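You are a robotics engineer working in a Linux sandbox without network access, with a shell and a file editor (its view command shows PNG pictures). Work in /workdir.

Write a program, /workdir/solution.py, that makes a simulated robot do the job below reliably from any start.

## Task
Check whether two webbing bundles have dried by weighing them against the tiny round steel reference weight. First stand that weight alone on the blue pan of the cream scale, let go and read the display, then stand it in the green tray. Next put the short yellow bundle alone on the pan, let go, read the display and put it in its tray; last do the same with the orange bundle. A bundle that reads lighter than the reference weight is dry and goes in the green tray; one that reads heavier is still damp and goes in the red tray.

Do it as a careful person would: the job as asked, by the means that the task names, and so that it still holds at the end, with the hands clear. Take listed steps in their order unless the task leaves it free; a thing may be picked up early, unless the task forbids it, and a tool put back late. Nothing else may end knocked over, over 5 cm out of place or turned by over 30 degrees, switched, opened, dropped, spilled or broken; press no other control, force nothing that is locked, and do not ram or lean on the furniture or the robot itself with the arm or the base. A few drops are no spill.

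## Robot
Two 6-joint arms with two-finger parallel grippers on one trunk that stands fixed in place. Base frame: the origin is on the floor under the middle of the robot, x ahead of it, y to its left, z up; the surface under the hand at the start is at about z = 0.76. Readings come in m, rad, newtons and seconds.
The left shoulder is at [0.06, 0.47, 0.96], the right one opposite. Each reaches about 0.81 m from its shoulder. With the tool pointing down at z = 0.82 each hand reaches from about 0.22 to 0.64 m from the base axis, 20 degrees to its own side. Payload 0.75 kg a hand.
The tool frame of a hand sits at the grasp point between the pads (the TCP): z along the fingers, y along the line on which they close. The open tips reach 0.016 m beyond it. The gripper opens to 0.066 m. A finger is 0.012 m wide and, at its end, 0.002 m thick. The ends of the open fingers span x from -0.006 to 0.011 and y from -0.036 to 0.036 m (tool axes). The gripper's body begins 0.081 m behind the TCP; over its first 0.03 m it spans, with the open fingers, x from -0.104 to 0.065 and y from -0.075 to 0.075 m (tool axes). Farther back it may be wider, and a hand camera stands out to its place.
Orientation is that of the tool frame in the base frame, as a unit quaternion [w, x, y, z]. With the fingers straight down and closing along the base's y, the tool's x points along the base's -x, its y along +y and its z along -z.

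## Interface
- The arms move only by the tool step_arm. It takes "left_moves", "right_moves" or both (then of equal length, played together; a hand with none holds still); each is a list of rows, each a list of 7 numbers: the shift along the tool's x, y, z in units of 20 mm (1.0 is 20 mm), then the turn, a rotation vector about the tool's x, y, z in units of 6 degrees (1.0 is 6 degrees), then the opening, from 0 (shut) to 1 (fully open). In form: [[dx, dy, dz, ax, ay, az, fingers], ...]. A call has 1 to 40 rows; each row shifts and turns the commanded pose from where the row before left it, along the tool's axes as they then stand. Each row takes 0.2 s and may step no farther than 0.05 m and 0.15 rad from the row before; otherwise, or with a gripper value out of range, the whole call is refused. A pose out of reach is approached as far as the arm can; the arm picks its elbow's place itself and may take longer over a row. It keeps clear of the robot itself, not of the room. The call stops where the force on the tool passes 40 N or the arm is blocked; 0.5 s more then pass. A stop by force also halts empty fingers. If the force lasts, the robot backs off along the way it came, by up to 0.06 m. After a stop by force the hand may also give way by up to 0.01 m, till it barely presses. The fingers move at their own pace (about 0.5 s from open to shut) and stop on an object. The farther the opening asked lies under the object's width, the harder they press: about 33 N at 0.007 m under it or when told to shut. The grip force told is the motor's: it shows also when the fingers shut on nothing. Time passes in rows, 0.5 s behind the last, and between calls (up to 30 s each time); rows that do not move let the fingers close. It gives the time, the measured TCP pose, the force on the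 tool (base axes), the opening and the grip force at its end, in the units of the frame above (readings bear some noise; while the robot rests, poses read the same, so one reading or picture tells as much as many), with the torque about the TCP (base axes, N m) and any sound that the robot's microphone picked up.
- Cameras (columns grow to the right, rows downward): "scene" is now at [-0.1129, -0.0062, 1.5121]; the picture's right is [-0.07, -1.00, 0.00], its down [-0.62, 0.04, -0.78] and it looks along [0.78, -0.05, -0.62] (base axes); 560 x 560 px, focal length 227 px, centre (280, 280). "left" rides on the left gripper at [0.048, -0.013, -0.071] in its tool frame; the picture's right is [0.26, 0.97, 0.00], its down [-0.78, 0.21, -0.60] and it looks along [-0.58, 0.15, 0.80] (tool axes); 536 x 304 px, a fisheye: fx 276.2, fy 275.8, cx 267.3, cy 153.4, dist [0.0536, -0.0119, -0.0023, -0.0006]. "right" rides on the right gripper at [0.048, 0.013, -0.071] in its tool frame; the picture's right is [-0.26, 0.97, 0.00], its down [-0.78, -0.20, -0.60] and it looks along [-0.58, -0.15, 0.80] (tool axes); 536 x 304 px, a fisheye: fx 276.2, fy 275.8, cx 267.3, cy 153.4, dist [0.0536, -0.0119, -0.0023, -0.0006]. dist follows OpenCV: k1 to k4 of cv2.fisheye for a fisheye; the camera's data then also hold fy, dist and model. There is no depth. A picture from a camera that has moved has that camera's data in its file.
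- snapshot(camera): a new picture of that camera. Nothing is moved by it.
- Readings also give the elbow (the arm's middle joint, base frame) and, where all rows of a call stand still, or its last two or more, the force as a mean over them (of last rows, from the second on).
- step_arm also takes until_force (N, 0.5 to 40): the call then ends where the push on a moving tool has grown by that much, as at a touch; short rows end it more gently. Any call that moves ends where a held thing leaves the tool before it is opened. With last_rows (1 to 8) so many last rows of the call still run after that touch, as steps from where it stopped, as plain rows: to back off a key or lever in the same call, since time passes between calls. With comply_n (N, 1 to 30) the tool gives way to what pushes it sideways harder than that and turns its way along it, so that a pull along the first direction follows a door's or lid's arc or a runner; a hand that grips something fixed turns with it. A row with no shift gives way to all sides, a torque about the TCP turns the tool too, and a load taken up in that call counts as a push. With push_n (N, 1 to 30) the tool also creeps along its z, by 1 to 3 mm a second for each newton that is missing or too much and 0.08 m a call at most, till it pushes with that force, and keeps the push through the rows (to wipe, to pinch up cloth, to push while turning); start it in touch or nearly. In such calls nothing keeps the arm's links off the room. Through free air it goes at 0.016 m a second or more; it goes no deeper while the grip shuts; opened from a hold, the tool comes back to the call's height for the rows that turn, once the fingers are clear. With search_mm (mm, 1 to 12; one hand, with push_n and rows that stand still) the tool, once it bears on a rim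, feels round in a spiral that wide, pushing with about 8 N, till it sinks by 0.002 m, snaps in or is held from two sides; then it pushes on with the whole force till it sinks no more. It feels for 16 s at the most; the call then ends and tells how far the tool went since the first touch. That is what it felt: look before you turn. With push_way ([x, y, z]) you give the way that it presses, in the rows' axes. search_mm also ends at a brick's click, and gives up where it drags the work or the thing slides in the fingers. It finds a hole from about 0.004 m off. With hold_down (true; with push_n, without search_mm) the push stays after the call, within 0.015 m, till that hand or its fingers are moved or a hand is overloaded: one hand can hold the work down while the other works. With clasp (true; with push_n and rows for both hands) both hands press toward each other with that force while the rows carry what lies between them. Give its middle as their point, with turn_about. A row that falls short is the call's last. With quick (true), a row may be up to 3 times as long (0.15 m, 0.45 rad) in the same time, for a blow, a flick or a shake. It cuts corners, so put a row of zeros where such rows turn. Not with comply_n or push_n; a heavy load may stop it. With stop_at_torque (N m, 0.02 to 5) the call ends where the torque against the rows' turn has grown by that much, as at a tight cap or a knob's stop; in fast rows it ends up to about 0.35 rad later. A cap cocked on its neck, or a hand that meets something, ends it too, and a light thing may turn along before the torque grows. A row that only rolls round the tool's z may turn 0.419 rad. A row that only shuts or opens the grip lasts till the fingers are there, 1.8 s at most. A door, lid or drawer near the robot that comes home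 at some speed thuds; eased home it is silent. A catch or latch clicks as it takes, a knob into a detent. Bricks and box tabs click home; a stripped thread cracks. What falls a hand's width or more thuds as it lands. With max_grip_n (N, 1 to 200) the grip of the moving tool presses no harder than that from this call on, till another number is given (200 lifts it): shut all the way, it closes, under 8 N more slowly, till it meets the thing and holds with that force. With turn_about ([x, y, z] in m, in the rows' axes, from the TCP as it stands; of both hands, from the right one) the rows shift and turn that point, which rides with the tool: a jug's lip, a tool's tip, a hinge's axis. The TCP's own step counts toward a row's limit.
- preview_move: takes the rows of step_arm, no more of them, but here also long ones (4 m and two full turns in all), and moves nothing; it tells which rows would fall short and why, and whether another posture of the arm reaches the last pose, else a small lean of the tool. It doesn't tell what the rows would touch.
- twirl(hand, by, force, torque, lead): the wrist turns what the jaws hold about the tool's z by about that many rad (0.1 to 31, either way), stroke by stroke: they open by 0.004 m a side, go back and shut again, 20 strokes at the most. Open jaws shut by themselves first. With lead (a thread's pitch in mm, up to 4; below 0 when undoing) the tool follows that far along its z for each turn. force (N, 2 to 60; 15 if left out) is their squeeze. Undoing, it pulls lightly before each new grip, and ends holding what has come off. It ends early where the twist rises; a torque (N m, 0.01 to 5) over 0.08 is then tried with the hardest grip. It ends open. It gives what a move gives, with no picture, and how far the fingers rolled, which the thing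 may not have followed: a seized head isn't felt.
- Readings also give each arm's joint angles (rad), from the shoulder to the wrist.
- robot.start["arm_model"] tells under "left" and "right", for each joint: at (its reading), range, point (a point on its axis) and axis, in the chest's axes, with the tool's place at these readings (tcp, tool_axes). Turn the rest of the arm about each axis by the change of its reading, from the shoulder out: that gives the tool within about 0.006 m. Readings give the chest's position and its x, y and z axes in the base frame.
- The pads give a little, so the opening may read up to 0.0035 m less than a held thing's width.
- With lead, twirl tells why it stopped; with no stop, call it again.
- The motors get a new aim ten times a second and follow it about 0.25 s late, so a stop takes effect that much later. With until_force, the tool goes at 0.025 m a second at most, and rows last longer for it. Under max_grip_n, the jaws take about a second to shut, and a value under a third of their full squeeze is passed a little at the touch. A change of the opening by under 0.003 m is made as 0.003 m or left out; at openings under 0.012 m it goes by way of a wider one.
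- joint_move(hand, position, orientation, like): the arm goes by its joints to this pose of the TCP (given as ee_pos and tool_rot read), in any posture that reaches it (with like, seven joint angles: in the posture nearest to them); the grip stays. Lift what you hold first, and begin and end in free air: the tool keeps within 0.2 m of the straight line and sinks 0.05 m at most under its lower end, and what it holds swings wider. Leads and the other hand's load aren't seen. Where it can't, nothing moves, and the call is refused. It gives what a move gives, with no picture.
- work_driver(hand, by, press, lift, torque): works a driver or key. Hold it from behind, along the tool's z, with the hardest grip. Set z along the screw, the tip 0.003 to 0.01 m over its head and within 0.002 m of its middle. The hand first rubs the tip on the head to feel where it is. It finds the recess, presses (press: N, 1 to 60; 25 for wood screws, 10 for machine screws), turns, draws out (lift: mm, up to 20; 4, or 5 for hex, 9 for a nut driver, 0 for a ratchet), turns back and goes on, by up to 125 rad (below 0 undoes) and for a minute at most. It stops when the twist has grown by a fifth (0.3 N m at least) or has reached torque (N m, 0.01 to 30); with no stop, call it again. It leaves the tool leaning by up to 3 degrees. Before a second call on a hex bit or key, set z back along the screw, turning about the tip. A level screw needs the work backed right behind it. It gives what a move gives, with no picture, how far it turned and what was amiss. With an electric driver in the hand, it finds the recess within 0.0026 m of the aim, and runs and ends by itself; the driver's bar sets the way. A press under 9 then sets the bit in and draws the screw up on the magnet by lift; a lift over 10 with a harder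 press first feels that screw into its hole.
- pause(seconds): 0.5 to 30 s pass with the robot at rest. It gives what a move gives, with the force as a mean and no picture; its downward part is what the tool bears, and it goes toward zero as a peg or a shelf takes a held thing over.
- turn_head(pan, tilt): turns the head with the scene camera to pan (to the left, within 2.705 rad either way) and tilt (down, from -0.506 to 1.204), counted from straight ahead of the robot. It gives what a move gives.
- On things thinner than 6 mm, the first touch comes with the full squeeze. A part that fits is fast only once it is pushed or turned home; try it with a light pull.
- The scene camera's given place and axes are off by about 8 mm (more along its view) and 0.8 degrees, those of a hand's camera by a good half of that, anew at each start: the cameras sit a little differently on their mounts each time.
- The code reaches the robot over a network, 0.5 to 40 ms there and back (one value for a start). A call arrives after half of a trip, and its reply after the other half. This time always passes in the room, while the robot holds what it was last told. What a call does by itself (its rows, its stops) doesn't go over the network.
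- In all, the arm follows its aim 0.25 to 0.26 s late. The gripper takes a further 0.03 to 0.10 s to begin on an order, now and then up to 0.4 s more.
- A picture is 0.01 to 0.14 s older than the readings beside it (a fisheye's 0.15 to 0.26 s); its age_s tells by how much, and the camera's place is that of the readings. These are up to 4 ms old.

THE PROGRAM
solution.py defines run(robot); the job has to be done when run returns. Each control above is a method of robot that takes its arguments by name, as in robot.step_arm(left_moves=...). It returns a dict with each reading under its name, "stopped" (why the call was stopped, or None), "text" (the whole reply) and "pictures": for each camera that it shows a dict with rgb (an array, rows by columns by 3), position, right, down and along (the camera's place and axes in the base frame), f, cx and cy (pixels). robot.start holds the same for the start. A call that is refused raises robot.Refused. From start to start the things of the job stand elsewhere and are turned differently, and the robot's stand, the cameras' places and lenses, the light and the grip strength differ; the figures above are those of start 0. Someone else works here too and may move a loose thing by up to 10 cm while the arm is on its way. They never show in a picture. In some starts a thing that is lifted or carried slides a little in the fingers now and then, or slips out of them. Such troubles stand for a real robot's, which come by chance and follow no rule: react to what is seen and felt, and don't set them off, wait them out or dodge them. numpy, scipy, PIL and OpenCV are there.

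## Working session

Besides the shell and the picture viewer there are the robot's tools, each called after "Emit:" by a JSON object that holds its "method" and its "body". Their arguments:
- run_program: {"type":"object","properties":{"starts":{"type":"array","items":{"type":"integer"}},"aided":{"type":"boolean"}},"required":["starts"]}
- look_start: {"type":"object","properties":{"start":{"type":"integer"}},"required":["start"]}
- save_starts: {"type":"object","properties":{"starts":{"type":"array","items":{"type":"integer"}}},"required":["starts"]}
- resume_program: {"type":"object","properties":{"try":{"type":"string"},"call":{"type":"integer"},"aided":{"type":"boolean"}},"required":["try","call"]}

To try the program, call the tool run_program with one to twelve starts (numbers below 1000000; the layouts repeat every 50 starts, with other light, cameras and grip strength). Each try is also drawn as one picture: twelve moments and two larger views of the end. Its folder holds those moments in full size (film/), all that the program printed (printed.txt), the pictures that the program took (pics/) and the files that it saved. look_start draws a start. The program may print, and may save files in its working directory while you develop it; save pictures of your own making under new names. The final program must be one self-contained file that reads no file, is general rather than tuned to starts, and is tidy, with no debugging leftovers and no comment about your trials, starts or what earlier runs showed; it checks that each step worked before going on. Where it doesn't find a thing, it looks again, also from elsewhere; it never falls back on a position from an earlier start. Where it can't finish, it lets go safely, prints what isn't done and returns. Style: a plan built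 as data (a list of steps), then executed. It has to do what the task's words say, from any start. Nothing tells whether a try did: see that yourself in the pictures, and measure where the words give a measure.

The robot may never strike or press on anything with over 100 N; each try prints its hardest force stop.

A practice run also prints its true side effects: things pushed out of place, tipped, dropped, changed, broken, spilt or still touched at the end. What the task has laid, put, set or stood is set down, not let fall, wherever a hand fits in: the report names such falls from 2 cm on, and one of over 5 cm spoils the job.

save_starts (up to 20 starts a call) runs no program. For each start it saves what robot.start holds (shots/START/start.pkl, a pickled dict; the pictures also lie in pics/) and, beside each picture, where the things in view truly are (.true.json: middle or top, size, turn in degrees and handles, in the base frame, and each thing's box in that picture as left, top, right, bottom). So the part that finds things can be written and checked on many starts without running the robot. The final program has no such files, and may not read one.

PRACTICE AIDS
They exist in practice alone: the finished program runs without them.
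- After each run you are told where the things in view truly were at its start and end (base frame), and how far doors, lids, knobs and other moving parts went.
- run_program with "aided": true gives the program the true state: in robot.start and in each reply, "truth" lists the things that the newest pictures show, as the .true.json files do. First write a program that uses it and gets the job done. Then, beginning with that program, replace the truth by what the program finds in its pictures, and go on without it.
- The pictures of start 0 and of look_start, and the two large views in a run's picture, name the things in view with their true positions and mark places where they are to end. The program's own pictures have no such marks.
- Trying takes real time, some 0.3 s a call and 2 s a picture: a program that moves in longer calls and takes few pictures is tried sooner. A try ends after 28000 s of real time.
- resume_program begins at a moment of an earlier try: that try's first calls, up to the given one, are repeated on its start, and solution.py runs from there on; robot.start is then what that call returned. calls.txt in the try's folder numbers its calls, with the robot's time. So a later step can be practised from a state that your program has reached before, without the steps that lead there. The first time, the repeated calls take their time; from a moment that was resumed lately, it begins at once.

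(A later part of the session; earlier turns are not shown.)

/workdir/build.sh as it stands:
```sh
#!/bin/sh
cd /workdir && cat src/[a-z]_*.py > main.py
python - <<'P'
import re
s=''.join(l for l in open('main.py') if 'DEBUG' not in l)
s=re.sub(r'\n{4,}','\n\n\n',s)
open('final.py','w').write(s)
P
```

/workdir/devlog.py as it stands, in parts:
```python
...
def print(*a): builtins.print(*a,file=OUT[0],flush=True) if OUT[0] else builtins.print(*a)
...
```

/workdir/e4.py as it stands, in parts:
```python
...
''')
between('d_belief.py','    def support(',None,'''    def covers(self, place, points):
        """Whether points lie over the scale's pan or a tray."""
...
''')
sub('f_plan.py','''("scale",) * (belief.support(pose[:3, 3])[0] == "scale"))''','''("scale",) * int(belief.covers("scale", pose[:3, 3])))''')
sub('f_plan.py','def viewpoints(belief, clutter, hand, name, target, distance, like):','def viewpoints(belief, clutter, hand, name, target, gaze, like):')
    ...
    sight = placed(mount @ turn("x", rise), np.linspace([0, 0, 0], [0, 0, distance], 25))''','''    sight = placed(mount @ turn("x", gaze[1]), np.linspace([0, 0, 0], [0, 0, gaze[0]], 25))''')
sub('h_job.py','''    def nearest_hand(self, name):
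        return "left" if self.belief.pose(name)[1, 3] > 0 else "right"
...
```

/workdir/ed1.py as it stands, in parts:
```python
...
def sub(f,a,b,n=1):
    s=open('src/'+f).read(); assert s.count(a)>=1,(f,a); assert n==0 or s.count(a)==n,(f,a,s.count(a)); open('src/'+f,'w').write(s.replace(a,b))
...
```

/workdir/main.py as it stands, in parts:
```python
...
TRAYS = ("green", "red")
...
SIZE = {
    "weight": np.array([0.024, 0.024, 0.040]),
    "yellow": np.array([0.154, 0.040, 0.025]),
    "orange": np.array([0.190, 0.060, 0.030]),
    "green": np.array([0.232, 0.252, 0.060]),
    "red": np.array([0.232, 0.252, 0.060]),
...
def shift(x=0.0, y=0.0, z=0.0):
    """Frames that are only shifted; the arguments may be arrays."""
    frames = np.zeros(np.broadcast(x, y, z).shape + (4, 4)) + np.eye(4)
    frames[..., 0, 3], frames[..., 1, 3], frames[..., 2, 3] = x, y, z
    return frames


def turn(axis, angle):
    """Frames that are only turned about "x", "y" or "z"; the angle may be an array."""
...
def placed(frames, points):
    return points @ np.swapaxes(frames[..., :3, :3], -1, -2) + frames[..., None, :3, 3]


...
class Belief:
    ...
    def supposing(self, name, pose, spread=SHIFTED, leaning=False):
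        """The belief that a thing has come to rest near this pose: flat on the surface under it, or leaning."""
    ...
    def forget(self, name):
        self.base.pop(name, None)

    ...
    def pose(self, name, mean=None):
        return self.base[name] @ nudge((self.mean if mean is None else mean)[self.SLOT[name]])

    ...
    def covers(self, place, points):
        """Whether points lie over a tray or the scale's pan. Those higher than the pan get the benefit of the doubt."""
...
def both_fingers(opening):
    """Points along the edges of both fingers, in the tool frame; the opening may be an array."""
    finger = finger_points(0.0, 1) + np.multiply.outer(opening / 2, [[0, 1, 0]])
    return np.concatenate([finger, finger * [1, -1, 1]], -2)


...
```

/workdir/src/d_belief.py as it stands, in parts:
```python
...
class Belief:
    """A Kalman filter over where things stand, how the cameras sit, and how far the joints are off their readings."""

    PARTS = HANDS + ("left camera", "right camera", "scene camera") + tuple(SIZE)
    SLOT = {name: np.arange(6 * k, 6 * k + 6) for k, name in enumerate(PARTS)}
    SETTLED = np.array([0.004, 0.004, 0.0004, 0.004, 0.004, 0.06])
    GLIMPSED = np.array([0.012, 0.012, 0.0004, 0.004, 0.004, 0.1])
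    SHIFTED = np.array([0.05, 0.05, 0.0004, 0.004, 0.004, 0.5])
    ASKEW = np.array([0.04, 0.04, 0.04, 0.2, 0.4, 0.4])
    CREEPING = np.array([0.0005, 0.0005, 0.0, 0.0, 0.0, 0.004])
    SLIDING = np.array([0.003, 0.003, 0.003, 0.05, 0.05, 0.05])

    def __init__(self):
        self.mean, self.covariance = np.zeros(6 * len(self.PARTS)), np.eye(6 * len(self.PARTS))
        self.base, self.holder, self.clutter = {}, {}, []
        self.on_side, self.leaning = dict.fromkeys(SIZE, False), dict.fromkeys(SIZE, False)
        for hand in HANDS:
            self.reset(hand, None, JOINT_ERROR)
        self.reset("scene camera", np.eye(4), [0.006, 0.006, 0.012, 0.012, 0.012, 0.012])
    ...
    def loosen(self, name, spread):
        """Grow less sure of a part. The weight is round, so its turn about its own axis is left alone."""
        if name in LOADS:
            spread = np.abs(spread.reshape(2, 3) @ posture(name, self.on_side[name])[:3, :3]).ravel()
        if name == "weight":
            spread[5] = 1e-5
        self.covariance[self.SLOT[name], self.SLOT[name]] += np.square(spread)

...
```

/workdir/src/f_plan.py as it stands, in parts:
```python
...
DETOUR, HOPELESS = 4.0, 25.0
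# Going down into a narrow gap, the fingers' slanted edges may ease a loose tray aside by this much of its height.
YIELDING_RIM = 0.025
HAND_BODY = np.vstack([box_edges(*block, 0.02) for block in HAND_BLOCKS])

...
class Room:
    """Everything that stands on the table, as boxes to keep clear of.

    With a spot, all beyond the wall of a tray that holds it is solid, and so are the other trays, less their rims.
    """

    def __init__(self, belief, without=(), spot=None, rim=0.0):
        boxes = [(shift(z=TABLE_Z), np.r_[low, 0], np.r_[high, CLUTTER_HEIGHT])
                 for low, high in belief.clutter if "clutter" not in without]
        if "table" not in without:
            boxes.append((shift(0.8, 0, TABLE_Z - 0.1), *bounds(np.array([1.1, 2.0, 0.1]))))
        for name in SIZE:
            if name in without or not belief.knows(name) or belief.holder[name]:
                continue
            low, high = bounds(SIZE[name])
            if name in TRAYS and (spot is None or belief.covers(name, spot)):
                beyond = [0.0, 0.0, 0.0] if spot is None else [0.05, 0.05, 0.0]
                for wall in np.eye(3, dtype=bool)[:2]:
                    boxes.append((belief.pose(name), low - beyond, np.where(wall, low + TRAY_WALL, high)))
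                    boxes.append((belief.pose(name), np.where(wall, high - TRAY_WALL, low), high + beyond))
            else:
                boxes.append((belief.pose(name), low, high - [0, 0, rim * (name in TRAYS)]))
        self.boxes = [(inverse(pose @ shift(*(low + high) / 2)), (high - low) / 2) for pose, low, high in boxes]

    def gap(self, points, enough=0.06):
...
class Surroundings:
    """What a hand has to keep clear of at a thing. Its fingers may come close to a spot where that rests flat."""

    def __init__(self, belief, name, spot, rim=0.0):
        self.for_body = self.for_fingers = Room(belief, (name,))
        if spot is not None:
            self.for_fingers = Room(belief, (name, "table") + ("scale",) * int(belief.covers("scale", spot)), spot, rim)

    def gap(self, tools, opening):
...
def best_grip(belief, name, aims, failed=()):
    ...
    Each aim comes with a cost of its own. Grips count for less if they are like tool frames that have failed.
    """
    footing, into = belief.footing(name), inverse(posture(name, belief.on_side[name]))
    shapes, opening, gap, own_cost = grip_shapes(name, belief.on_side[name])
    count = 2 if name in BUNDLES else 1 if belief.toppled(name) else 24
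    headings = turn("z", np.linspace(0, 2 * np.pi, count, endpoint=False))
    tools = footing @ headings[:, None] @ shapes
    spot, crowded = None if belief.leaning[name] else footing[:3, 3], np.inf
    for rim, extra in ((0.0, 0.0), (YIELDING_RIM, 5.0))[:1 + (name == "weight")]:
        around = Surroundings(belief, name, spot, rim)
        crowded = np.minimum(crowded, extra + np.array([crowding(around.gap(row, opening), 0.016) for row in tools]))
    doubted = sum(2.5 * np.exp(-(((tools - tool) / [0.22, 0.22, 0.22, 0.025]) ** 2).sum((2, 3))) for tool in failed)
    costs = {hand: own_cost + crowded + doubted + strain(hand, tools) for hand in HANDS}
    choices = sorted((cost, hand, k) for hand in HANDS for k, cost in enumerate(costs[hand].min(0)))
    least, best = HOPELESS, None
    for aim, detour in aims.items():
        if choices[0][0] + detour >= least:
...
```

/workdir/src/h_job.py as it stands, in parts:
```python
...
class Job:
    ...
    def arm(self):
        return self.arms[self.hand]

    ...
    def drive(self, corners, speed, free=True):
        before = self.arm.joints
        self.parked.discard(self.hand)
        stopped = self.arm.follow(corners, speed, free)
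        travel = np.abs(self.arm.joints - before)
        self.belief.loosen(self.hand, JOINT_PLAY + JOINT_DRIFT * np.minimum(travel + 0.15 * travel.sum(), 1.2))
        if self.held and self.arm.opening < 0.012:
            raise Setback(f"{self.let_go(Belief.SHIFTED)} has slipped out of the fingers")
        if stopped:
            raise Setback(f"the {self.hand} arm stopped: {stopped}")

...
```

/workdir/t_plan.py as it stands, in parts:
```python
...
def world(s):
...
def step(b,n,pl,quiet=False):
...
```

```bash
cd /workdir && cat > t_tight.py <<'P'
from t_plan import *
b0=world(8)
print(b0.pose('red')[:3,3],b0.pose('green')[:3,3])
for gap in (0,2,4,6,9,14):
    print('gap',gap)
    b=b0.supposing('orange',shift(.404-.03-gap/1e3,.35,0)@turn('z',np.pi/2)); step(b,'orange','scale')
    b=b0.supposing('yellow',shift(.45,-.28-.126-.02-gap/1e3,0)@turn('z',0)); b.forget('weight'); step(b,'yellow','scale')
    b=b0.supposing('weight',shift(.45,-.28-.126-.012-gap/1e3,0)); b.forget('yellow'); step(b,'weight','scale')
P
python t_tight.py 2>&1 | cut -c1-130
python - <<'P'
from ed1 import *
sub('f_plan.py','((0.0, 0.0), (YIELDING_RIM, 5.0))[:1 + (name == "weight")]','((0.0, 0.0), (YIELDING_RIM, 5.0))')
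P
./build.sh; echo; python t_tight.py 2>&1 | cut -c1-130
```

```text
[0.52 0.33 0.76] [ 0.45 -0.28  0.76]
gap 0
   orange scale NONE [0.374 0.35  0.76 ] [0. 0. 1.] 0.1
   yellow scale NONE [ 0.45  -0.426  0.76 ] [0. 0. 1.] 0.4
   wei sca sca r C3.0 [ 0.45  -0.42   0.786] hd  90 tilt 27 roll  0 op56 clr  4 off -0 q6 -2.1 -> [ 0.534 -0.028  0.89 ] hd  45 ti
gap 2
   orange scale NONE [0.372 0.35  0.76 ] [0. 0. 1.] 0.1
   yellow scale NONE [ 0.45  -0.428  0.76 ] [0. 0. 1.] 0.4
   wei sca sca r C2.3 [ 0.45  -0.422  0.786] hd  90 tilt 27 roll  0 op56 clr  6 off -0 q6 -2.1 -> [ 0.534 -0.028  0.89 ] hd  45 ti
gap 4
   orange scale NONE [0.37 0.35 0.76] [0. 0. 1.] 0.1
   yel sca sca r C24.3 [ 0.421 -0.436  0.79 ] hd  -3 tilt 10 roll 18 op53 clr -6 off-29 q6 -0.6 -> [ 0.536 -0.06   0.894] hd  -3 t
   wei sca sca r C1.7 [ 0.45  -0.424  0.786] hd  90 tilt 27 roll  0 op56 clr  8 off -0 q6 -2.1 -> [ 0.534 -0.028  0.89 ] hd  45 ti
gap 6
   orange scale NONE [0.368 0.35  0.76 ] [0. 0. 1.] 0.1
   yel sca sca r C20.0 [ 0.421 -0.438  0.79 ] hd  -3 tilt 10 roll 18 op53 clr -4 off-29 q6 -0.6 -> [ 0.536 -0.06   0.894] hd  -3 t
   wei sca sca r C1.3 [ 0.45  -0.426  0.786] hd  90 tilt 27 roll  0 op56 clr 10 off -0 q6 -2.1 -> [ 0.534 -0.028  0.89 ] hd  45 ti
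gap 9
   orange scale NONE [0.365 0.35  0.76 ] [0. 0. 1.] 0.1
   yel sca sca r C14.9 [ 0.421 -0.441  0.79 ] hd  -3 tilt 10 roll 18 op53 clr -1 off-29 q6 -0.6 -> [ 0.536 -0.06   0.894] hd  -3 t
   wei sca sca r C0.9 [ 0.45  -0.43   0.785] hd  90 tilt 34 roll  0 op56 clr 13 off -0 q6 -2.3 -> [ 0.534 -0.015  0.889] hd  45 ti
gap 14
   ora sca sca l C16.8 [0.358 0.373 0.788] hd  90 tilt  0 roll -9 op66 clr -0 off 23 q6 -2.0 -> [0.504 0.093 0.892] hd  90 tilt  0
   yel sca sca r C9.0 [ 0.439 -0.446  0.79 ] hd  -6 tilt 19 roll 18 op53 clr  3 off-11 q6 -1.0 -> [ 0.555 -0.06   0.894] hd  -6 ti
   wei sca sca r C0.7 [ 0.45  -0.435  0.785] hd  90 tilt 34 roll  0 op56 clr 18 off -0 q6 -2.3 -> [ 0.534 -0.015  0.889] hd  45 ti

[0.52 0.33 0.76] [ 0.45 -0.28  0.76]
gap 0
   orange scale NONE [0.374 0.35  0.76 ] [0. 0. 1.] 0.2
   yellow scale NONE [ 0.45  -0.426  0.76 ] [0. 0. 1.] 0.7
   wei sca sca r C3.0 [ 0.45  -0.42   0.786] hd  90 tilt 27 roll  0 op56 clr  4 off -0 q6 -2.1 -> [ 0.534 -0.028  0.89 ] hd  45 ti
gap 2
   orange scale NONE [0.372 0.35  0.76 ] [0. 0. 1.] 0.2
   yellow scale NONE [ 0.45  -0.428  0.76 ] [0. 0. 1.] 0.8
   wei sca sca r C2.3 [ 0.45  -0.422  0.786] hd  90 tilt 27 roll  0 op56 clr  6 off -0 q6 -2.1 -> [ 0.534 -0.028  0.89 ] hd  45 ti
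gap 4
   orange scale NONE [0.37 0.35 0.76] [0. 0. 1.] 0.2
   yel sca sca r C24.3 [ 0.421 -0.436  0.79 ] hd  -3 tilt 10 roll 18 op53 clr -6 off-29 q6 -0.6 -> [ 0.536 -0.06   0.894] hd  -3 t
   wei sca sca r C1.7 [ 0.45  -0.424  0.786] hd  90 tilt 27 roll  0 op56 clr  8 off -0 q6 -2.1 -> [ 0.534 -0.028  0.89 ] hd  45 ti
gap 6
   ora sca sca l C24.2 [0.366 0.351 0.79 ] hd -93 tilt 20 roll  9 op66 clr -9 off  1 q6 2.2 -> [0.519 0.056 0.894] hd -93 tilt 20 
   yel sca sca r C20.0 [ 0.421 -0.438  0.79 ] hd  -3 tilt 10 roll 18 op53 clr -4 off-29 q6 -0.6 -> [ 0.536 -0.06   0.894] hd  -3 t
   wei sca sca r C1.3 [ 0.45  -0.426  0.786] hd  90 tilt 27 roll  0 op56 clr 10 off -0 q6 -2.1 -> [ 0.534 -0.028  0.89 ] hd  45 ti
gap 9
   ora sca sca l C19.7 [0.364 0.361 0.788] hd -92 tilt 20 roll  4 op66 clr-10 off 11 q6 2.1 -> [0.52  0.066 0.892] hd -92 tilt 20 
   yel sca sca r C14.9 [ 0.421 -0.441  0.79 ] hd  -3 tilt 10 roll 18 op53 clr -1 off-29 q6 -0.6 -> [ 0.536 -0.06   0.894] hd  -3 t
   wei sca sca r C0.9 [ 0.45  -0.43   0.785] hd  90 tilt 34 roll  0 op56 clr 13 off -0 q6 -2.3 -> [ 0.534 -0.015  0.889] hd  45 ti
gap 14
   ora sca sca l C13.7 [0.359 0.361 0.788] hd -92 tilt 20 roll  4 op66 clr -5 off 11 q6 2.1 -> [0.52  0.066 0.892] hd -92 tilt 20 
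   yel sca sca r C9.0 [ 0.439 -0.446  0.79 ] hd  -6 tilt 19 roll 18 op53 clr  3 off-11 q6 -1.0 -> [ 0.555 -0.06   0.894] hd  -6 ti
   wei sca sca r C0.7 [ 0.45  -0.435  0.785] hd  90 tilt 34 roll  0 op56 clr 18 off -0 q6 -2.3 -> [ 0.534 -0.015  0.889] hd  45 ti
```

```bash
cd /workdir && python - <<'P'
from ed1 import *
sub('f_plan.py','''# Going down into a narrow gap, the fingers' slanted edges may ease a loose tray aside by this much of its height.
YIELDING_RIM = 0.025
''','''# Going down into a narrow gap, a finger's slanted back may ease a loose tray aside: so far, up to this height.
YIELDING = ((0.0, 0.012), (0.007, 0.03), (0.014, 0.045), (0.021, 0.06))
''')
sub('f_plan.py','''and so are the other trays, less their rims.
    """

    def __init__(self, belief, without=(), spot=None, rim=0.0):''','''and so are the other trays, which may yield.
    """

    def __init__(self, belief, without=(), spot=None, yielding=False):''')
sub('f_plan.py','''            else:
                boxes.append((belief.pose(name), low, high - [0, 0, rim * (name in TRAYS)]))
''','''            elif name in TRAYS and yielding:
                boxes += [(belief.pose(name), low + [by, by, 0], np.r_[high[:2] - by, top]) for by, top in YIELDING]
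            else:
                boxes.append((belief.pose(name), low, high))
''')
sub('f_plan.py','''    def __init__(self, belief, name, spot, rim=0.0):
        self.for_body = self.for_fingers = Room(belief, (name,))
        if spot is not None:
            self.for_fingers = Room(belief, (name, "table") + ("scale",) * int(belief.covers("scale", spot)), spot, rim)
''','''    def __init__(self, belief, name, spot, yielding=False):
        self.for_body = self.for_fingers = Room(belief, (name,))
        if spot is not None:
            under = ("table", "scale") if belief.covers("scale", spot) else ("table",)
            self.for_fingers = Room(belief, (name,) + under, spot, yielding)
''')
sub('f_plan.py','''    for rim, extra in ((0.0, 0.0), (YIELDING_RIM, 5.0)):
        around = Surroundings(belief, name, spot, rim)
''','''    for yielding, extra in ((False, 0.0), (True, 5.0)):
        around = Surroundings(belief, name, spot, yielding)
''')
P
./build.sh; python t_tight.py 2>&1 | grep -v wei | cut -c1-100; python t_plan.py s 0 1 | cut -c1-110;  python t_plan.py G 0 | cut -c1-110; python t_plan.py n 0 | cut -c1-210
```

```text
[0.52 0.33 0.76] [ 0.45 -0.28  0.76]
gap 0
   ora sca sca l C19.6 [0.373 0.361 0.788] hd -92 tilt 20 roll  4 op66 clr-16 off 11 q6 2.1 -> [0.52
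   yel sca sca r C18.4 [ 0.439 -0.432  0.79 ] hd  -6 tilt 19 roll 18 op53 clr-10 off-11 q6 -0.9 -> [
gap 2
   ora sca sca l C17.1 [0.371 0.359 0.788] hd -91 tilt 10 roll  4 op66 clr-13 off  9 q6 1.6 -> [0.50
   yel sca sca r C14.8 [ 0.439 -0.434  0.79 ] hd  -6 tilt 19 roll 18 op53 clr -8 off-11 q6 -0.9 -> [
gap 4
   ora sca sca l C15.6 [0.369 0.361 0.788] hd -92 tilt 20 roll  4 op66 clr-14 off 11 q6 2.1 -> [0.52
   yel sca sca r C13.3 [ 0.429 -0.434  0.79 ] hd  -5 tilt 19 roll 14 op52 clr -9 off-21 q6 -0.8 -> [
gap 6
   ora sca sca l C13.1 [0.367 0.352 0.788] hd -93 tilt 30 roll  4 op66 clr-13 off  2 q6 2.4 -> [0.52
   yel sca sca r C12.4 [ 0.429 -0.436  0.79 ] hd  -5 tilt 19 roll 14 op52 clr -8 off-21 q6 -0.8 -> [
gap 9
   ora sca sca l C11.1 [0.365 0.366 0.784] hd  90 tilt-20 roll  0 op66 clr-13 off 16 q6 -1.2 -> [0.5
   yel sca sca r C11.5 [ 0.429 -0.439  0.79 ] hd  -5 tilt 19 roll 14 op52 clr -5 off-21 q6 -0.8 -> [
gap 14
   ora sca sca l C9.5 [0.36  0.361 0.786] hd -90 tilt 20 roll  0 op66 clr-10 off 11 q6 2.0 -> [0.569
   yel sca sca r C9.0 [ 0.439 -0.446  0.79 ] hd  -6 tilt 19 roll 18 op53 clr  3 off-11 q6 -1.0 -> [ 
0   wei gre Sben** r C24.7 [ 0.487 -0.136  0.781] hd  84 tilt 18 roll -0 op47 clr-15 off  9 q6 -1.1 -> [ 0.362
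   wei gre gre r C1.0 [ 0.362 -0.537  0.777] hd -90 tilt-41 roll  0 op52 clr 21 off  5 q6 0.5 -> [ 0.462 -0.34
   weight green NONE [ 0.467 -0.144  0.772] [0.711 0.704 0.   ] 0.2
   weight green NONE [ 0.49  -0.142  0.772] [0.661 0.75  0.   ] 0.1
   wei gre Sben** r C17.8 [ 0.447 -0.131  0.781] hd  92 tilt 18 roll  0 op47 clr -9 off  9 q6 -1.2 -> [ 0.378 
   wei gre gre r C1.0 [ 0.384 -0.549  0.777] hd -45 tilt-41 roll  0 op52 clr 21 off  5 q6 0.3 -> [ 0.462 -0.34
1   weight green NONE [ 0.519 -0.123  0.772] [ 0.02 -1.    0.  ] 0.1
   wei gre Sben** r C16.4 [ 0.455 -0.136  0.781] hd  93 tilt 18 roll -0 op40 clr-13 off  9 q6 -1.3 -> [ 0.404 
   wei gre gre r C1.0 [ 0.406 -0.537  0.777] hd -75 tilt-41 roll  0 op52 clr 19 off  5 q6 0.5 -> [ 0.462 -0.34
   weight green NONE [ 0.428 -0.123  0.772] [-0.715 -0.699  0.   ] 0.1
   wei gre Sben** r C14.0 [ 0.404 -0.132  0.781] hd  94 tilt 15 roll  0 op52 clr -8 off  9 q6 -1.2 -> [ 0.404 
   wei gre gre r C1.0 [ 0.406 -0.537  0.777] hd -75 tilt-41 roll  0 op52 clr 19 off  5 q6 0.5 -> [ 0.462 -0.34
0   wei gre gre r C8.4 [ 0.476 -0.127  0.785] hd  84 tilt 20 roll  0 op42 clr -6 off  1 q6 -1.1 -> [ 0.45  -0.
   wei gre gre r C7.1 [ 0.458 -0.141  0.785] hd  90 tilt 10 roll  0 op56 clr -9 off  1 q6 -1.0 -> [ 0.423 -0.2
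   wei gre gre r C23.9 [ 0.498 -0.137  0.785] hd  64 tilt 20 roll  0 op42 clr-19 off -1 q6 -0.7 -> [ 0.45  -0.
   wei gre gre r C7.9 [ 0.443 -0.133  0.785] hd  92 tilt 20 roll  0 op56 clr -9 off -1 q6 -1.3 -> [ 0.45  -0.2
0   wei sca sca r C0.7 [ 0.364 -0.496  0.785] hd  75 tilt 34 roll  0 op56 clr 31 off -1 q6 -2.5 -> [ 0.534 -0.014  0.889] hd  45 tilt 34 roll  0 c0.0 clr47 [ 1.   0.   0.7 -0. ] 0.2s
   wei gre gre r C0.6 [ 0.534 -0.014  0.889] hd  45 tilt 34 roll  0 op56 clr 47 off -1 q6 -0.0 -> [ 0.45  -0.21   0.789] hd  90 tilt 34 roll  0 c0.2 clr33 [ 1.8  0.9  0.7 -1.9] 0.1s
   yel sca sca r C6.5 [ 0.464 -0.457  0.79 ] hd -15 tilt 19 roll 14 op52 clr  8 off 11 q6 -0.5 -> [ 0.555 -0.058  0.894] hd  -5 tilt 19 roll 14 c1.1 clr52 [ 0.8 -0.1  1.   0.8] 1.2s
   yel gre gre r C1.8 [ 0.553 -0.056  0.894] hd  -5 tilt 30 roll  9 op66 clr 50 off 12 q6 1.0 -> [ 0.416 -0.277  0.794] hd 100 tilt 30 roll  9 c0.8 clr25 [ 1.8  0.6  1.  -1.9] 1.4s
   ora sca sca l C7.2 [0.349 0.331 0.788] hd -92 tilt 20 roll  4 op66 clr  2 off 11 q6 2.0 -> [0.52  0.067 0.892] hd -92 tilt 20 roll  4 c0.3 clr60 [ 0.9 -0.3  1.2  1. ] 0.4s
   ora red red l C2.6 [0.521 0.059 0.89 ] hd -90 tilt 30 roll  0 op66 clr 55 off  2 q6 1.1 -> [0.547 0.332 0.79 ] hd -90 tilt 30 roll  0 c0.6 clr20 [ 1.5 -0.6  1.   1.9] 0.2s
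```

```bash
cd /workdir && cat src/e_see.py
```

```text
# ------------------------------------------------------------------ finding things in pictures
# Each see_... function returns an improved belief, or None if the picture does not show the thing.

# A fit that costs more than this does not agree with what was believed.
SURPRISE = 25


def pixels_of(mask):
    return np.argwhere(mask)[:, ::-1].astype(float)


def behind_fingers(belief, picture):
    """Mask of what a hand camera's own fingers hide."""
    if picture.camera == "scene":
        return np.zeros(picture.rgb.shape[:2], bool)
    view = belief.view(picture, "fingers")
    left, right = (picture.hull(placed(view, finger_points(picture.opening, side)), 5) for side in (1, -1))
    return left | right


def behind_hand(belief, picture):
    """Mask of what the fingers hide, together with what they hold."""
    held = [name for name in LOADS if belief.holder.get(name) == picture.camera]
    return np.any([behind_fingers(belief, picture)]
                  + [picture.hull(placed(belief.view(picture, name), EDGES[name]), 5) for name in held], axis=0)


def see_outline(belief, picture, name, outline, first_view, noise):
    """Fit edges, starting from a view that a search has found. Gives the belief, its cost and the share that fits."""
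    result, view = belief, first_view
    for reach in (4, 2.5, 2):
        misfit = outline.misfit(picture, view, reach)
        result, cost = belief.refined(picture, name, misfit, noise, (30, 4, 1.5, 0.8))
        view = result.view(picture, name)
    return result, cost, np.sum(np.abs(misfit(view)) < 1.2) / len(outline.points)


def see_fingers(belief, picture):
    """Learn how a hand camera sits from the outline of its open fingers."""
    offsets = grid(span(0.013, 0.0007), span(0.013, 0.0007), span(0.014, 0.002))
    found, _ = FINGERS.search(picture, shift(*offsets.T) @ belief.view(picture, "fingers"))
    result, _, share = see_outline(belief, picture, "fingers", FINGERS, found, 0.5)
    return result if share > 0.75 else None


def find_scale(belief, picture):
    """Search the scene picture for the pan, panel and display of the scale."""
    x, y, yaw = grid(np.arange(0.42, 0.66, 0.007), span(0.3, 0.007), span(0.24, 0.04)).T
    camera = belief.camera(picture)
    found, _ = SCALE_TOP.search(picture, inverse(camera) @ shift(x, y, TABLE_Z) @ turn("z", yaw))
    result, _, share = see_outline(belief.supposing("scale", camera @ found), picture, "scale", SCALE_TOP, found, 0.7)
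    return result if share > 0.55 else None


def see_display(belief, picture):
    x, y, z, yaw = grid(span(0.04, 0.002), span(0.04, 0.002), span(0.012, 0.006), span(0.12, 0.03)).T
    middle = shift(*DISPLAY.mean(0))
    steps = middle @ shift(x, y, z) @ turn("z", yaw) @ inverse(middle)
    found, _ = SCALE_FRONT.search(picture, belief.view(picture, "scale") @ steps)
    result, _, share = see_outline(belief, picture, "scale", SCALE_FRONT, found, 1.5)
    return result if share > 0.6 else None


def display_ink(belief, picture, across, down):
    """Darkness of the display, from 0 to 1, on a grid given in shares of its width and height."""
    points = (DISPLAY[0] + across[:, None] * (DISPLAY[1] - DISPLAY[0])
              + down[:, None, None] * (DISPLAY[3] - DISPLAY[0]))
    grey = picture.sample(picture.smooth, picture.project(placed(belief.view(picture, "scale"), points))).mean(2)
    return (grey.max() - grey) / max(np.ptp(grey), 1.0)


def read_display(belief, picture):
    """The grams on the display, or None if they cannot be read with confidence."""
    across, down = np.linspace(0.07, 0.93, 200), np.linspace(0.13, 0.675, 11)
    inked = across[display_ink(belief, picture, across, down).max(0) > 0.55]
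    count = round((np.ptp(inked) + 0.024 - UNIT_WIDTH) / DIGIT_PITCH) if len(inked) else 0
    left, digits = (1 - UNIT_WIDTH - count * DIGIT_PITCH) / 2, ""
    for k in range(count):
        cell = left + DIGIT_PITCH * (k + np.linspace(0.05, 0.95, 10))
        inks = np.array([display_ink(belief, picture, cell + du, down + dv).ravel()
                         for du, dv in grid(span(0.018, 0.006), span(0.05, 0.025))])
        likeness = (unit(inks - inks.mean(1, keepdims=True)) @ DIGITS.T).max(0)
        runner_up, best = np.argsort(likeness)[-2:]
        if likeness[best] < 0.75 or likeness[best] - likeness[runner_up] < 0.02:
            return None
        digits += str(best)
    return int(digits) if digits else None


def digit_shapes():
    rows = [[[".+#".index(mark) for mark in cell] for cell in line.split()] for line in DIGIT_ART.strip().splitlines()]
    shapes = np.array([cv2.GaussianBlur(shape, (0, 0), 0.6).ravel() for shape in np.float64(rows).swapaxes(0, 1)])
    return unit(shapes - shapes.mean(1, keepdims=True))


DIGITS = digit_shapes()


def rim_rays(belief, picture, name, patch, hidden, slack):
    """Rays along the outer rim of a thing's patch, without its dents and without where something else cuts it off."""
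    rim = np.vstack(cv2.findContours(patch.astype(np.uint8), cv2.RETR_EXTERNAL, cv2.CHAIN_APPROX_NONE)[0])[:, 0]
    rays = picture.rays(rim)
    facing = rays @ Rotation.align_vectors([rays.mean(0)], [[0, 0, 1]])[0].as_matrix()
    flat = (picture.focal[0] * facing[:, :2] / np.maximum(facing[:, 2:], 0.2)).astype(np.float32)
    hull = cv2.convexHull(flat)
    outer = np.array([cv2.pointPolygonTest(hull, point, True) for point in flat.tolist()]) < slack
    free = cv2.dilate(hidden.astype(np.uint8), np.ones((5, 5)))[rim[:, 1], rim[:, 0]] == 0
    tops = belief.on_level(picture, rim, placed(belief.pose(name), CORNERS[name])[:, 2].max())
    free &= belief.leeway(belief.camera(picture), tops, (name, "clutter"), 0.035) > 0.012
    rays = rays[outer & free & picture.shows(rim)]
    return rays[::len(rays) // 200 + 1]


def fit_box(belief, picture, name, patch):
    """Fit a thing's box to the rim of a coloured patch. Gives the belief and its cost, if the patch suits the box."""
    focal, corners, hidden = picture.focal[0], CORNERS[name], behind_hand(belief, picture)
    noise = np.hypot(0.6, 0.001 * focal / np.linalg.norm(belief.view(picture, name)[:3, 3]))
    rays = rim_rays(belief, picture, name, patch, hidden, 2 * noise)
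    if len(rays) < 25:
        return None, np.inf

    def misfit(view):
        return outside_box(rays, view, corners) * focal + 0.3

    result, cost = belief.refined(picture, name, misfit, noise, noise * np.array([30, 12, 6, 3, 2, 1.2, 1, 1]))
    view = result.view(picture, name)
    box = picture.hull(placed(view, box_edges(corners.min(0), corners.max(0)))) & ~hidden
    stray = np.mean(outside_box(picture.rays(pixels_of(patch)[::3]), view, corners) * focal > 2.5 * noise)
    fitting = np.mean(np.abs(misfit(view)) < 2 * noise)
    suits = stray < 0.05 and fitting > 0.5 and np.sum(patch & box) > 0.4 * box.sum()
    return (result, cost) if suits else (None, np.inf)


def blobs_of(belief, picture, name):
    """Masks of the blobs of a thing's colour, the largest and most vivid first."""
    _, labels, stats, _ = cv2.connectedComponentsWithStats(picture.coloured(name) * ~behind_hand(belief, picture))
    merit = np.bincount(labels.ravel(), np.ptp(picture.smooth, axis=2).ravel() ** 4)
    return [labels == k for k in np.argsort(-merit)[:12] if k and stats[k, cv2.CC_STAT_AREA] >= 20]


def patches(belief, picture, name):
    """Blobs of a thing's colour that lie over the bench, each joined with those close by that are about as vivid."""
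    vividness = np.ptp(picture.smooth, axis=2)
    blobs = [blob for blob in blobs_of(belief, picture, name) if picture.camera != "scene"
             or in_workspace(belief.on_level(picture, pixels_of(blob), TABLE_Z + 0.04).mean(0))]
    while blobs:
        seed = blobs[0]
        close = cv2.distanceTransform(np.uint8(~seed), cv2.DIST_L2, 3) < np.sqrt(seed.sum()) + 3
        yield np.any([blob for blob in blobs if close[blob].any() and blob.sum() > 0.05 * seed.sum()
                      and vividness[blob].mean() > 0.5 * vividness[seed].mean()], axis=0)
        blobs = [blob for blob in blobs if not close[blob].any()]


def rectangle_round(belief, picture, patch, height):
    """Frame of the rectangle round a patch, taken to lie at this height, with x along its longer side."""
    covered = belief.on_level(picture, pixels_of(patch), height)
    middle, (one, other), angle = cv2.minAreaRect(covered[:, :2].astype(np.float32))
    return shift(*middle, height) @ turn("z", np.radians(angle + 90 * (one < other)))


def guesses(belief, picture, name):
    """Patches that may be a tray or a flat bundle, each with the rough poses that it suggests."""
    rise = SIZE[name][2] / 2
    for patch in islice(patches(belief, picture, name), 4):
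        centre = pixels_of(patch).mean(0, keepdims=True)
        for level in [TABLE_Z] if name in TRAYS else belief.resting_at(picture, name, centre, rise)[0][:, 2]:
            pose = rectangle_round(belief, picture, patch, level + rise)
            for yaw in (0, np.pi / 2):
                yield patch, belief.supposing(name, pose @ turn("z", yaw))


def see_box(belief, picture, name, search=True):
    """Find a tray or bundle by its colour: where it is believed to be or, with a search, elsewhere."""
    best, least_cost = None, np.inf
    if belief.knows(name):
        near = picture.hull(placed(belief.view(picture, name), EDGES[name]), 12)
        blobs = [blob for blob in blobs_of(belief, picture, name) if near[blob].mean() > 0.6]
        best, least_cost = fit_box(belief, picture, name, np.any(blobs, axis=0)) if blobs else (None, np.inf)
        if least_cost < SURPRISE or not search:
            return best if least_cost < SURPRISE else None
        least_cost -= 15
    for patch, guess in guesses(belief, picture, name):
        result, cost = fit_box(guess, picture, name, patch)
        if cost < least_cost:
            best, least_cost = result, cost
    return best


def band_outline(belief, picture, name):
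    """The edges of a bundle's white band that should show: both long ones of its top, and the others."""
    view, on_side = belief.view(picture, name), belief.on_side[name]
    rest, (width, height) = posture(name, on_side), section(name, on_side)
    eye, others = (rest @ inverse(view))[:3, 3], [(1, 5), (3, 7)]
    if abs(eye[1]) > width / 2 + 0.1 * eye[2]:
        others += [(2, 6), (2, 3), (6, 7)] if eye[1] > 0 else [(0, 4), (0, 1), (4, 5)]
    corners = placed(inverse(rest), box_corners(BAND_LENGTH, width, height))
    outline = Outline.of_groups(*(Outline.of_lines(corners[np.array(lines)], 0.002)
                                  for lines in ([(1, 3)], [(5, 7)], others)))
    in_view = ~behind_fingers(belief, picture)
    return outline.part(picture.sample(np.float32(in_view), picture.project(placed(view, outline.points))[None])[0] > 0.9)


def steps_around(view, pixel, turns):
    """Small steps from a view: by a pixel sideways, along the line of sight, and by these turns."""
    x, y, toward = grid(span(pixel, pixel), span(pixel, pixel), span(0.015, 0.005)).T
    offsets = np.c_[x, y, 0 * x] + toward[:, None] * unit(inverse(view)[:3, 3])
    return (shift(*offsets.T)[:, None] @ turns).reshape(-1, 4, 4)


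def settle(belief, picture, name, found, fit):
    """Fit a thing that a search has found. If it cannot be where it was believed to be, it has been moved."""
    if belief.knows(name):
        result, cost, share = fit(belief)
        if share >= 0.5 and (cost < SURPRISE or belief.holder[name]):
            return result
        if belief.holder[name]:
            return None
    leaning = belief.leaning[name]
    spread = Belief.ASKEW if leaning else Belief.SHIFTED
    result, _, share = fit(belief.supposing(name, belief.camera(picture) @ found, spread, leaning))
    return result if share >= 0.5 else None


def fit_band(belief, picture, name, reach, yaws):
    """Fit a bundle's band within a reach, along the bundle, of where it is believed to be. Gives belief and match."""
    on_side = belief.on_side[name]
    top = inverse(posture(name, on_side)) @ shift(z=section(name, on_side)[1])
    view, outline = belief.view(picture, name) @ top, band_outline(belief, picture, name)
    distance = np.linalg.norm(view[:3, 3])
    if len(outline.points) < 25 or distance > HAND_SIGHT:
        return None, 0.0
    pixel = distance / picture.focal[0]
    x, y, toward, yaw = grid(span(reach, 2 * pixel), span(0.014, 3 * pixel), [-0.09, 0, 0.09], yaws).T
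    offsets = np.c_[x, y, 0 * x] + toward[:, None] * inverse(view)[:3, 3]
    twist, pitch, roll = grid(span(0.04, 0.04), span(0.15, 0.075) if belief.holder[name] else [0.0],
                              span(0.2, 0.1) if belief.leaning[name] else [0.0]).T
    face, match = outline.moved(inverse(top)).search(
        picture, view @ shift(*offsets.T) @ turn("z", yaw),
        steps_around(view, pixel, turn("z", twist) @ turn("y", pitch) @ turn("x", roll)))
    on, beside = (picture.project(placed(face, grid(xs, span(0.01, 0.005), [0.0])))
                  for xs in (span(0.009, 0.003), [-0.04, -0.03, -0.02, 0.02, 0.03, 0.04]))
    on, beside = on[None, picture.shows(on)], beside[None, picture.shows(beside)]
    if not on.size or not beside.size:
        return None, 0.0
    _, saturation, value = np.median(picture.sample(picture.hsv, on)[0], axis=0)
    white = saturation < 80 and value > 0.6 * np.median(picture.sample(picture.hsv, beside)[0, :, 2])
    DEBUG.append((name[0], reach, round(float(match), 2), bool(white)))
    if match < 0.5 or not white or picture.sample(picture.coloured(name), beside).mean() < 0.25:
        return None, 0.0
    found = face @ inverse(top)
    return settle(belief, picture, name, found, lambda prior: see_outline(prior, picture, name, outline, found, 0.8)), match


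def layering(belief, picture, name):
    """How much more a bundle is streaked on its narrow faces, where its layers show, than on its broad ones."""
    view = belief.view(picture, name) @ shift(z=SIZE[name][2] / 2)
    eye, half = inverse(view)[:3, 3], np.array(SHOWN[name][:3]) / 2
    narrow = grid([-0.7, -0.5, -0.3, 0.3, 0.5, 0.7], [1.0], span(0.8, 0.1))
    streaks = [Outline(face * half * np.sign(eye), 0 * face + [1, 0, 0]).match(picture, view[None])[0] - 0.2
               for face in (narrow, narrow[:, [0, 2, 1]])]
    shown = np.maximum(np.abs(eye) - half, 1e-6)[1:] * half[:0:-1]
    return (shown * streaks) @ [1, -1] / shown.sum()


def find_leaning(belief, picture, name):
    """Find a bundle however it is pitched and rolled: roughly by the rim of its colour, then by its band."""
    fits = []
    for patch in islice(patches(belief, picture, name), 1):
        level = belief.level(rectangle_round(belief, picture, patch, TABLE_Z + 0.06)[:3, 3])
        middle = rectangle_round(belief, picture, patch, min(level + 0.05, LEVEL["scale"] + 0.02))
        for pitch, roll in grid(span(0.6, 0.6), np.arange(4) * np.pi / 4):
            pose = middle @ turn("y", pitch) @ turn("x", roll) @ shift(z=-SIZE[name][2] / 2)
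            fits.append(fit_box(belief.supposing(name, pose, Belief.ASKEW, leaning=True), picture, name, patch))
    best, best_score = None, 0.4
    for rough, cost in sorted((fit for fit in fits if fit[0]), key=lambda fit: fit[1])[:6]:
        result, match = fit_band(rough, picture, name, 0.016, [0.0])
        if result:
            on_edge = abs(np.prod(result.pose(name)[2, 1:3]))
            score = match + layering(result, picture, name) - 0.02 * cost - 0.25 * on_edge
            DEBUG.append(("sc", round(cost), round(float(match), 2), round(float(score), 2), round(np.degrees(np.arctan2(*result.pose(name)[2, 1:3])))))
            if score > best_score:
                best, best_score = result, score
    return best


def see_bundle(belief, picture, name, search):
    """Find a bundle from close by its band: where it is believed to be or, with a search, wherever its colour shows."""
    result = fit_band(belief, picture, name, 0.016, span(0.08, 0.08))[0] if belief.knows(name) else None
    if search and not result:
        fits = (fit_band(guess, picture, name, 0.065, span(0.16, 0.08))[0] for _, guess in guesses(belief, picture, name))
        result = next(filter(None, fits), None)
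    if search and not (result and see_box(result, picture, name, search=False)):
        result = find_leaning(belief, picture, name) or result
    if result and result.leaning[name] and not result.holder[name]:
        level = result.supposing(name, result.pose(name), Belief.GLIMPSED)
        if np.abs(placed(level.pose(name), CORNERS[name]) - placed(result.pose(name), CORNERS[name])).max() < 0.022:
            return fit_band(level, picture, name, 0.016, span(0.08, 0.08))[0] or result
    return result


def crate_mask(belief, picture):
    scale = picture.hull(placed(belief.view(picture, "scale"), EDGES["scale"]), 5)
    return (cv2.dilate(picture.coloured("blue"), np.ones((5, 5))) > 0) & ~scale & ~behind_hand(belief, picture)


def find_clutter(belief, picture):
    """Least and greatest x and y of the gear beside the work, and of the blue crates in the scene picture."""
    crates = crate_mask(belief, picture)
    count, labels = cv2.connectedComponents(cv2.dilate(crates.astype(np.uint8), np.ones((7, 7))))
    edge = min(belief.pose(name)[1, 3] for name in TRAYS) - FREE_BESIDE_TRAY
    areas = [[(WORKSPACE[0, 0], edge - 0.4), (WORKSPACE[1, 0], edge)]]
    for k in range(1, count):
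        spots = belief.on_level(picture, pixels_of(crates & (labels == k)), TABLE_Z)
        spots = spots[in_workspace(spots), :2]
        if len(spots) > 300:
            areas.append(np.percentile(spots, [0.5, 99.5], axis=0))
    return np.array(areas)


def see_crates(belief, picture):
    """Bring the crates' fronts forward to where a hand camera, from before them, shows their foot."""
    spots = belief.on_level(picture, pixels_of(crate_mask(belief, picture)), TABLE_Z)[:, :2]
    result = belief.copy()
    for low, high in result.clutter[1:]:
        near = np.all((spots > low - [0.025, 0]) & (spots < high), axis=1)
        if near.sum() > 2000 and belief.camera(picture)[0, 3] < low[0] - 0.04:
            low[0] = min(low[0], np.percentile(spots[near, 0], 1))
    return result


def dark_spots(belief, picture):
    """Places where the scene picture has a small dark spot on the bare table, as the weight makes, likeliest first."""
    whiteness = picture.smooth.min(2)
    dip = cv2.morphologyEx(whiteness, cv2.MORPH_BLACKHAT, np.ones((9, 9))) * (np.ptp(picture.smooth, axis=2) < 45)
    dip = cv2.GaussianBlur(dip, (0, 0), 1.2)
    peaks = pixels_of((dip == cv2.dilate(dip, np.ones((7, 7)))) & (dip > 8))
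    angles = np.linspace(0, 2 * np.pi, 16, endpoint=False)
    around = picture.sample(whiteness, peaks[:, None] + 8 * np.c_[np.cos(angles), np.sin(angles)])
    scores = picture.sample(dip, peaks[None])[0] * np.median(around, axis=1) ** 2
    spots, indices = belief.resting_at(picture, "weight", peaks, 0.02)
    bare = spots[:, 2] < TABLE_Z + 0.001
    return list(spots[bare][np.argsort(-scores[indices[bare]])])


def facing(views):
    """The turns about their own z that bring the x axes of these frames toward the camera."""
    toward = inverse(views)[..., :3, 3]
    return turn("z", np.arctan2(toward[..., 1], toward[..., 0]))


def fit_weight(belief, picture, reach, least_match):
    """Fit the upright weight's rims within a reach of where it is believed to be."""
    view = belief.view(picture, "weight")
    if unit(inverse(view)[:3, 3])[2] < 0.45:
        return None
    pixel = np.linalg.norm(view[:3, 3]) / picture.focal[0]
    x, y = grid(span(reach, 2 * pixel), span(reach, 2 * pixel)).T
    found, match = WEIGHT_TOP.moved(facing(view)).search(picture, view @ shift(x, y), steps_around(view, pixel, np.eye(4)))
    DEBUG.append((reach, round(float(match), 2)))
    if match < least_match:
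        return None
    rims = WEIGHT_RIMS.moved(facing(found))
    return settle(belief, picture, "weight", found, lambda prior: see_outline(prior, picture, "weight", rims, found, 0.8))


def every_other_pixel(picture):
    return grid(*(np.arange(0, size, 2) for size in picture.size))


def find_upright_weight(belief, picture):
    spots, _ = belief.resting_at(picture, "weight", every_other_pixel(picture), 0.03)
    if not len(spots):
        return None
    camera = belief.camera(picture)
    views = inverse(camera) @ shift(*spots.T)
    found, _ = WEIGHT_TOP.search(picture, views @ facing(views))
    return fit_weight(belief.supposing("weight", camera @ found), picture, 0.004, 0.4)


def ripple(picture, views):
    """For views of the weight, how strongly its flank is streaked light and dark, as a share of white."""
    grey = picture.sample(picture.smooth, picture.project(placed(views, WEIGHT_FLANK))).min(-1)
    steps = np.diff(grey.reshape(len(views), -1, 6), axis=1)
    rising, falling = (np.maximum(way * steps.mean(2) - steps.std(2), 0).sum(1) for way in (1, -1))
    return np.minimum(rising, falling) / np.percentile(picture.smooth.min(2), 90)


def toppled_views(belief, picture):
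    """Views of the weight on its side, wherever the picture has grey streaks; it lies along them, either way round."""
    camera, pixels = belief.camera(picture), every_other_pixel(picture)
    grey = cv2.blur(np.float32((picture.hsv[..., 1] < 70) & ~behind_fingers(belief, picture)), (9, 9))
    field = cv2.GaussianBlur(picture.edge_field, (0, 0), 5)
    pixels = pixels[((grey > 0.6) & (np.linalg.norm(field, axis=2) > 0.1))[pixels[:, 1], pixels[:, 0]]]
    spots, indices = belief.resting_at(picture, "weight", pixels, RIM[0])
    steep = unit(camera[:3, 3] - spots)[:, 2] > 0.6
    spots, pixels = spots[steep], pixels[indices[steep]]
    across = np.arctan2(*field[pixels[:, 1], pixels[:, 0]].T[::-1]) / 2
    along = belief.on_level(picture, pixels + np.c_[-np.sin(across), np.cos(across)], spots[:, 2] + RIM[0]) - spots
    yaws = np.arctan2(along[:, 1], along[:, 0]) + [[0], [np.pi]]
    return (inverse(camera) @ shift(*spots.T) @ turn("z", yaws) @ posture("weight", True)).reshape(-1, 4, 4)


def find_toppled_weight(belief, picture):
    views = toppled_views(belief, picture)
    views = views @ facing(views)
    views = views[ripple(picture, views) > 0.08] if len(views) else views
    if not len(views):
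        return None
    body = shift(z=RIM[1] / 2)
    stages = []
    for toward, aside, yaw in ((0.012, 0.0007, 0.06), (0.004, 0.0004, 0.025)):
        x, y, z, angle = grid(span(2 * toward, toward), span(aside, aside), span(aside, aside), span(2 * yaw, yaw)).T
        stages.append(body @ shift(x, y, z) @ turn("x", angle) @ inverse(body))
    found, match = WEIGHT_SIDE.search(picture, views, *stages)
    DEBUG.append(("side", round(float(match), 2), round(float(ripple(picture, found[None])[0]), 2)))
    if match < 0.26 or ripple(picture, found[None])[0] < 0.25:
        return None
    ends = np.array([[0, 0, FOOT[1]], [0, 0, KNOB[1]]])

    def fit(prior):
        seen = picture.project(placed(found, ends))
        return *prior.refined(picture, "weight", lambda view: (picture.project(placed(view, ends)) - seen).ravel(),
                              2.0, (200, 100, 100)), 1.0

    if not (belief.knows("weight") and belief.on_side["weight"]):
        belief = belief.supposing("weight", belief.camera(picture) @ found)
    return settle(belief, picture, "weight", found, fit)


def see_weight(belief, picture, search):
    """Find the weight: as and where it is believed to be or, with a search, elsewhere and either way up."""
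    if not belief.knows("weight"):
        result = None
    elif belief.on_side["weight"] and not belief.holder["weight"]:
        result = find_toppled_weight(belief, picture)
    else:
        result = fit_weight(belief, picture, 0.02, 0.34)
    if result or not search:
        return result
    return find_upright_weight(belief, picture) or find_toppled_weight(belief, picture)


def see(belief, picture, name, search):
    """Find a thing in a hand camera's picture."""
    if name == "scale":
        return see_display(belief, picture)
    if name == "weight":
        return see_weight(belief, picture, search)
    return (see_box if name in TRAYS else see_bundle)(belief, picture, name, search)


DEBUG = []
```

```bash
cd /workdir && python - <<'P'
from ed1 import *
sub('d_belief.py','''    SLIDING = np''','''    NUDGED = np.array([0.005, 0.005, 0.0, 0.0, 0.0, 0.015])
    SLIDING = np''')
sub('h_job.py','''        if self.held and self.arm.opening < 0.012:
''','''        for tray in TRAYS:
            walls = Room(self.belief, without={"table", "clutter", *SIZE} - {tray})
            if walls.gap(placed(self.tool, both_fingers(self.arm.opening))) < 0.002:
                self.belief.loosen(tray, Belief.NUDGED)
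        if self.held and self.arm.opening < 0.012:
''')
P
./build.sh; sed -n 60,125p runs/012_start14/dev.txt | cut -c1-170 | grep -n -i "slip\|!!" 
```

```text
(no output)
```

Emit:
{"method": "resume_program", "body": {"try": "runs/012_start14", "call": 83, "aided": true}}

```text
start 14: the program ran to its end; ended at 781 s after 245 calls; force stops 0; side effects: check weight tipped; check weight was dropped, not set down; check weight was let fall 15 cm into its place; picture: runs/021_start14/film.png
truly, at the start (base frame, m): check weight middle [0.34, -0.386, 0.78], turned -131.0 degrees; counting scale pan top [0.58, 0.092, 0.864], turned -90.0 degrees; green pass tray top [0.45, -0.23, 0.764], turned 90.0 degrees; webbing bundle middle [0.475, -0.405, 0.772], turned 170.0 degrees; webbing bundle middle [0.341, 0.433, 0.775], turned -86.0 degrees; red reject tray top [0.52, 0.38, 0.764], turned 90.0 degrees; counting scale tare button middle [0.383, 0.002, 0.829], slid to -0.0 (shut 0.0, open 0.004); pass tray middle [0.45, -0.23, 0.79], turned 90.0 degrees; counting scale middle [0.525, 0.092, 0.812], turned -90.0 degrees
truly, at the end (base frame, m): check weight middle [0.49, -0.097, 0.772], turned -158.0 degrees; counting scale pan top [0.58, 0.093, 0.864], turned -90.0 degrees; green pass tray top [0.448, -0.244, 0.764], turned 88.0 degrees; webbing bundle middle [0.475, -0.405, 0.772], turned 170.0 degrees; webbing bundle middle [0.341, 0.433, 0.775], turned -86.0 degrees; red reject tray top [0.52, 0.38, 0.764], turned 90.0 degrees; pass tray middle [0.448, -0.244, 0.79], turned 88.0 degrees; reject tray middle [0.52, 0.38, 0.79], turned 90.0 degrees
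truly, parts that move: counting scale tare button slides from 0 (shut) to 4 (open) mm: -0 at the start, -0 to -0 on the way, -0 at the end
Stopped: weight is not to be seen. Not done: put weight scale; read weight; put weight green; put yellow scale; read yellow; sort yellow; put orange scale; read orange; sort orange; finish
calls 243 pictures 100 time 781.0
```

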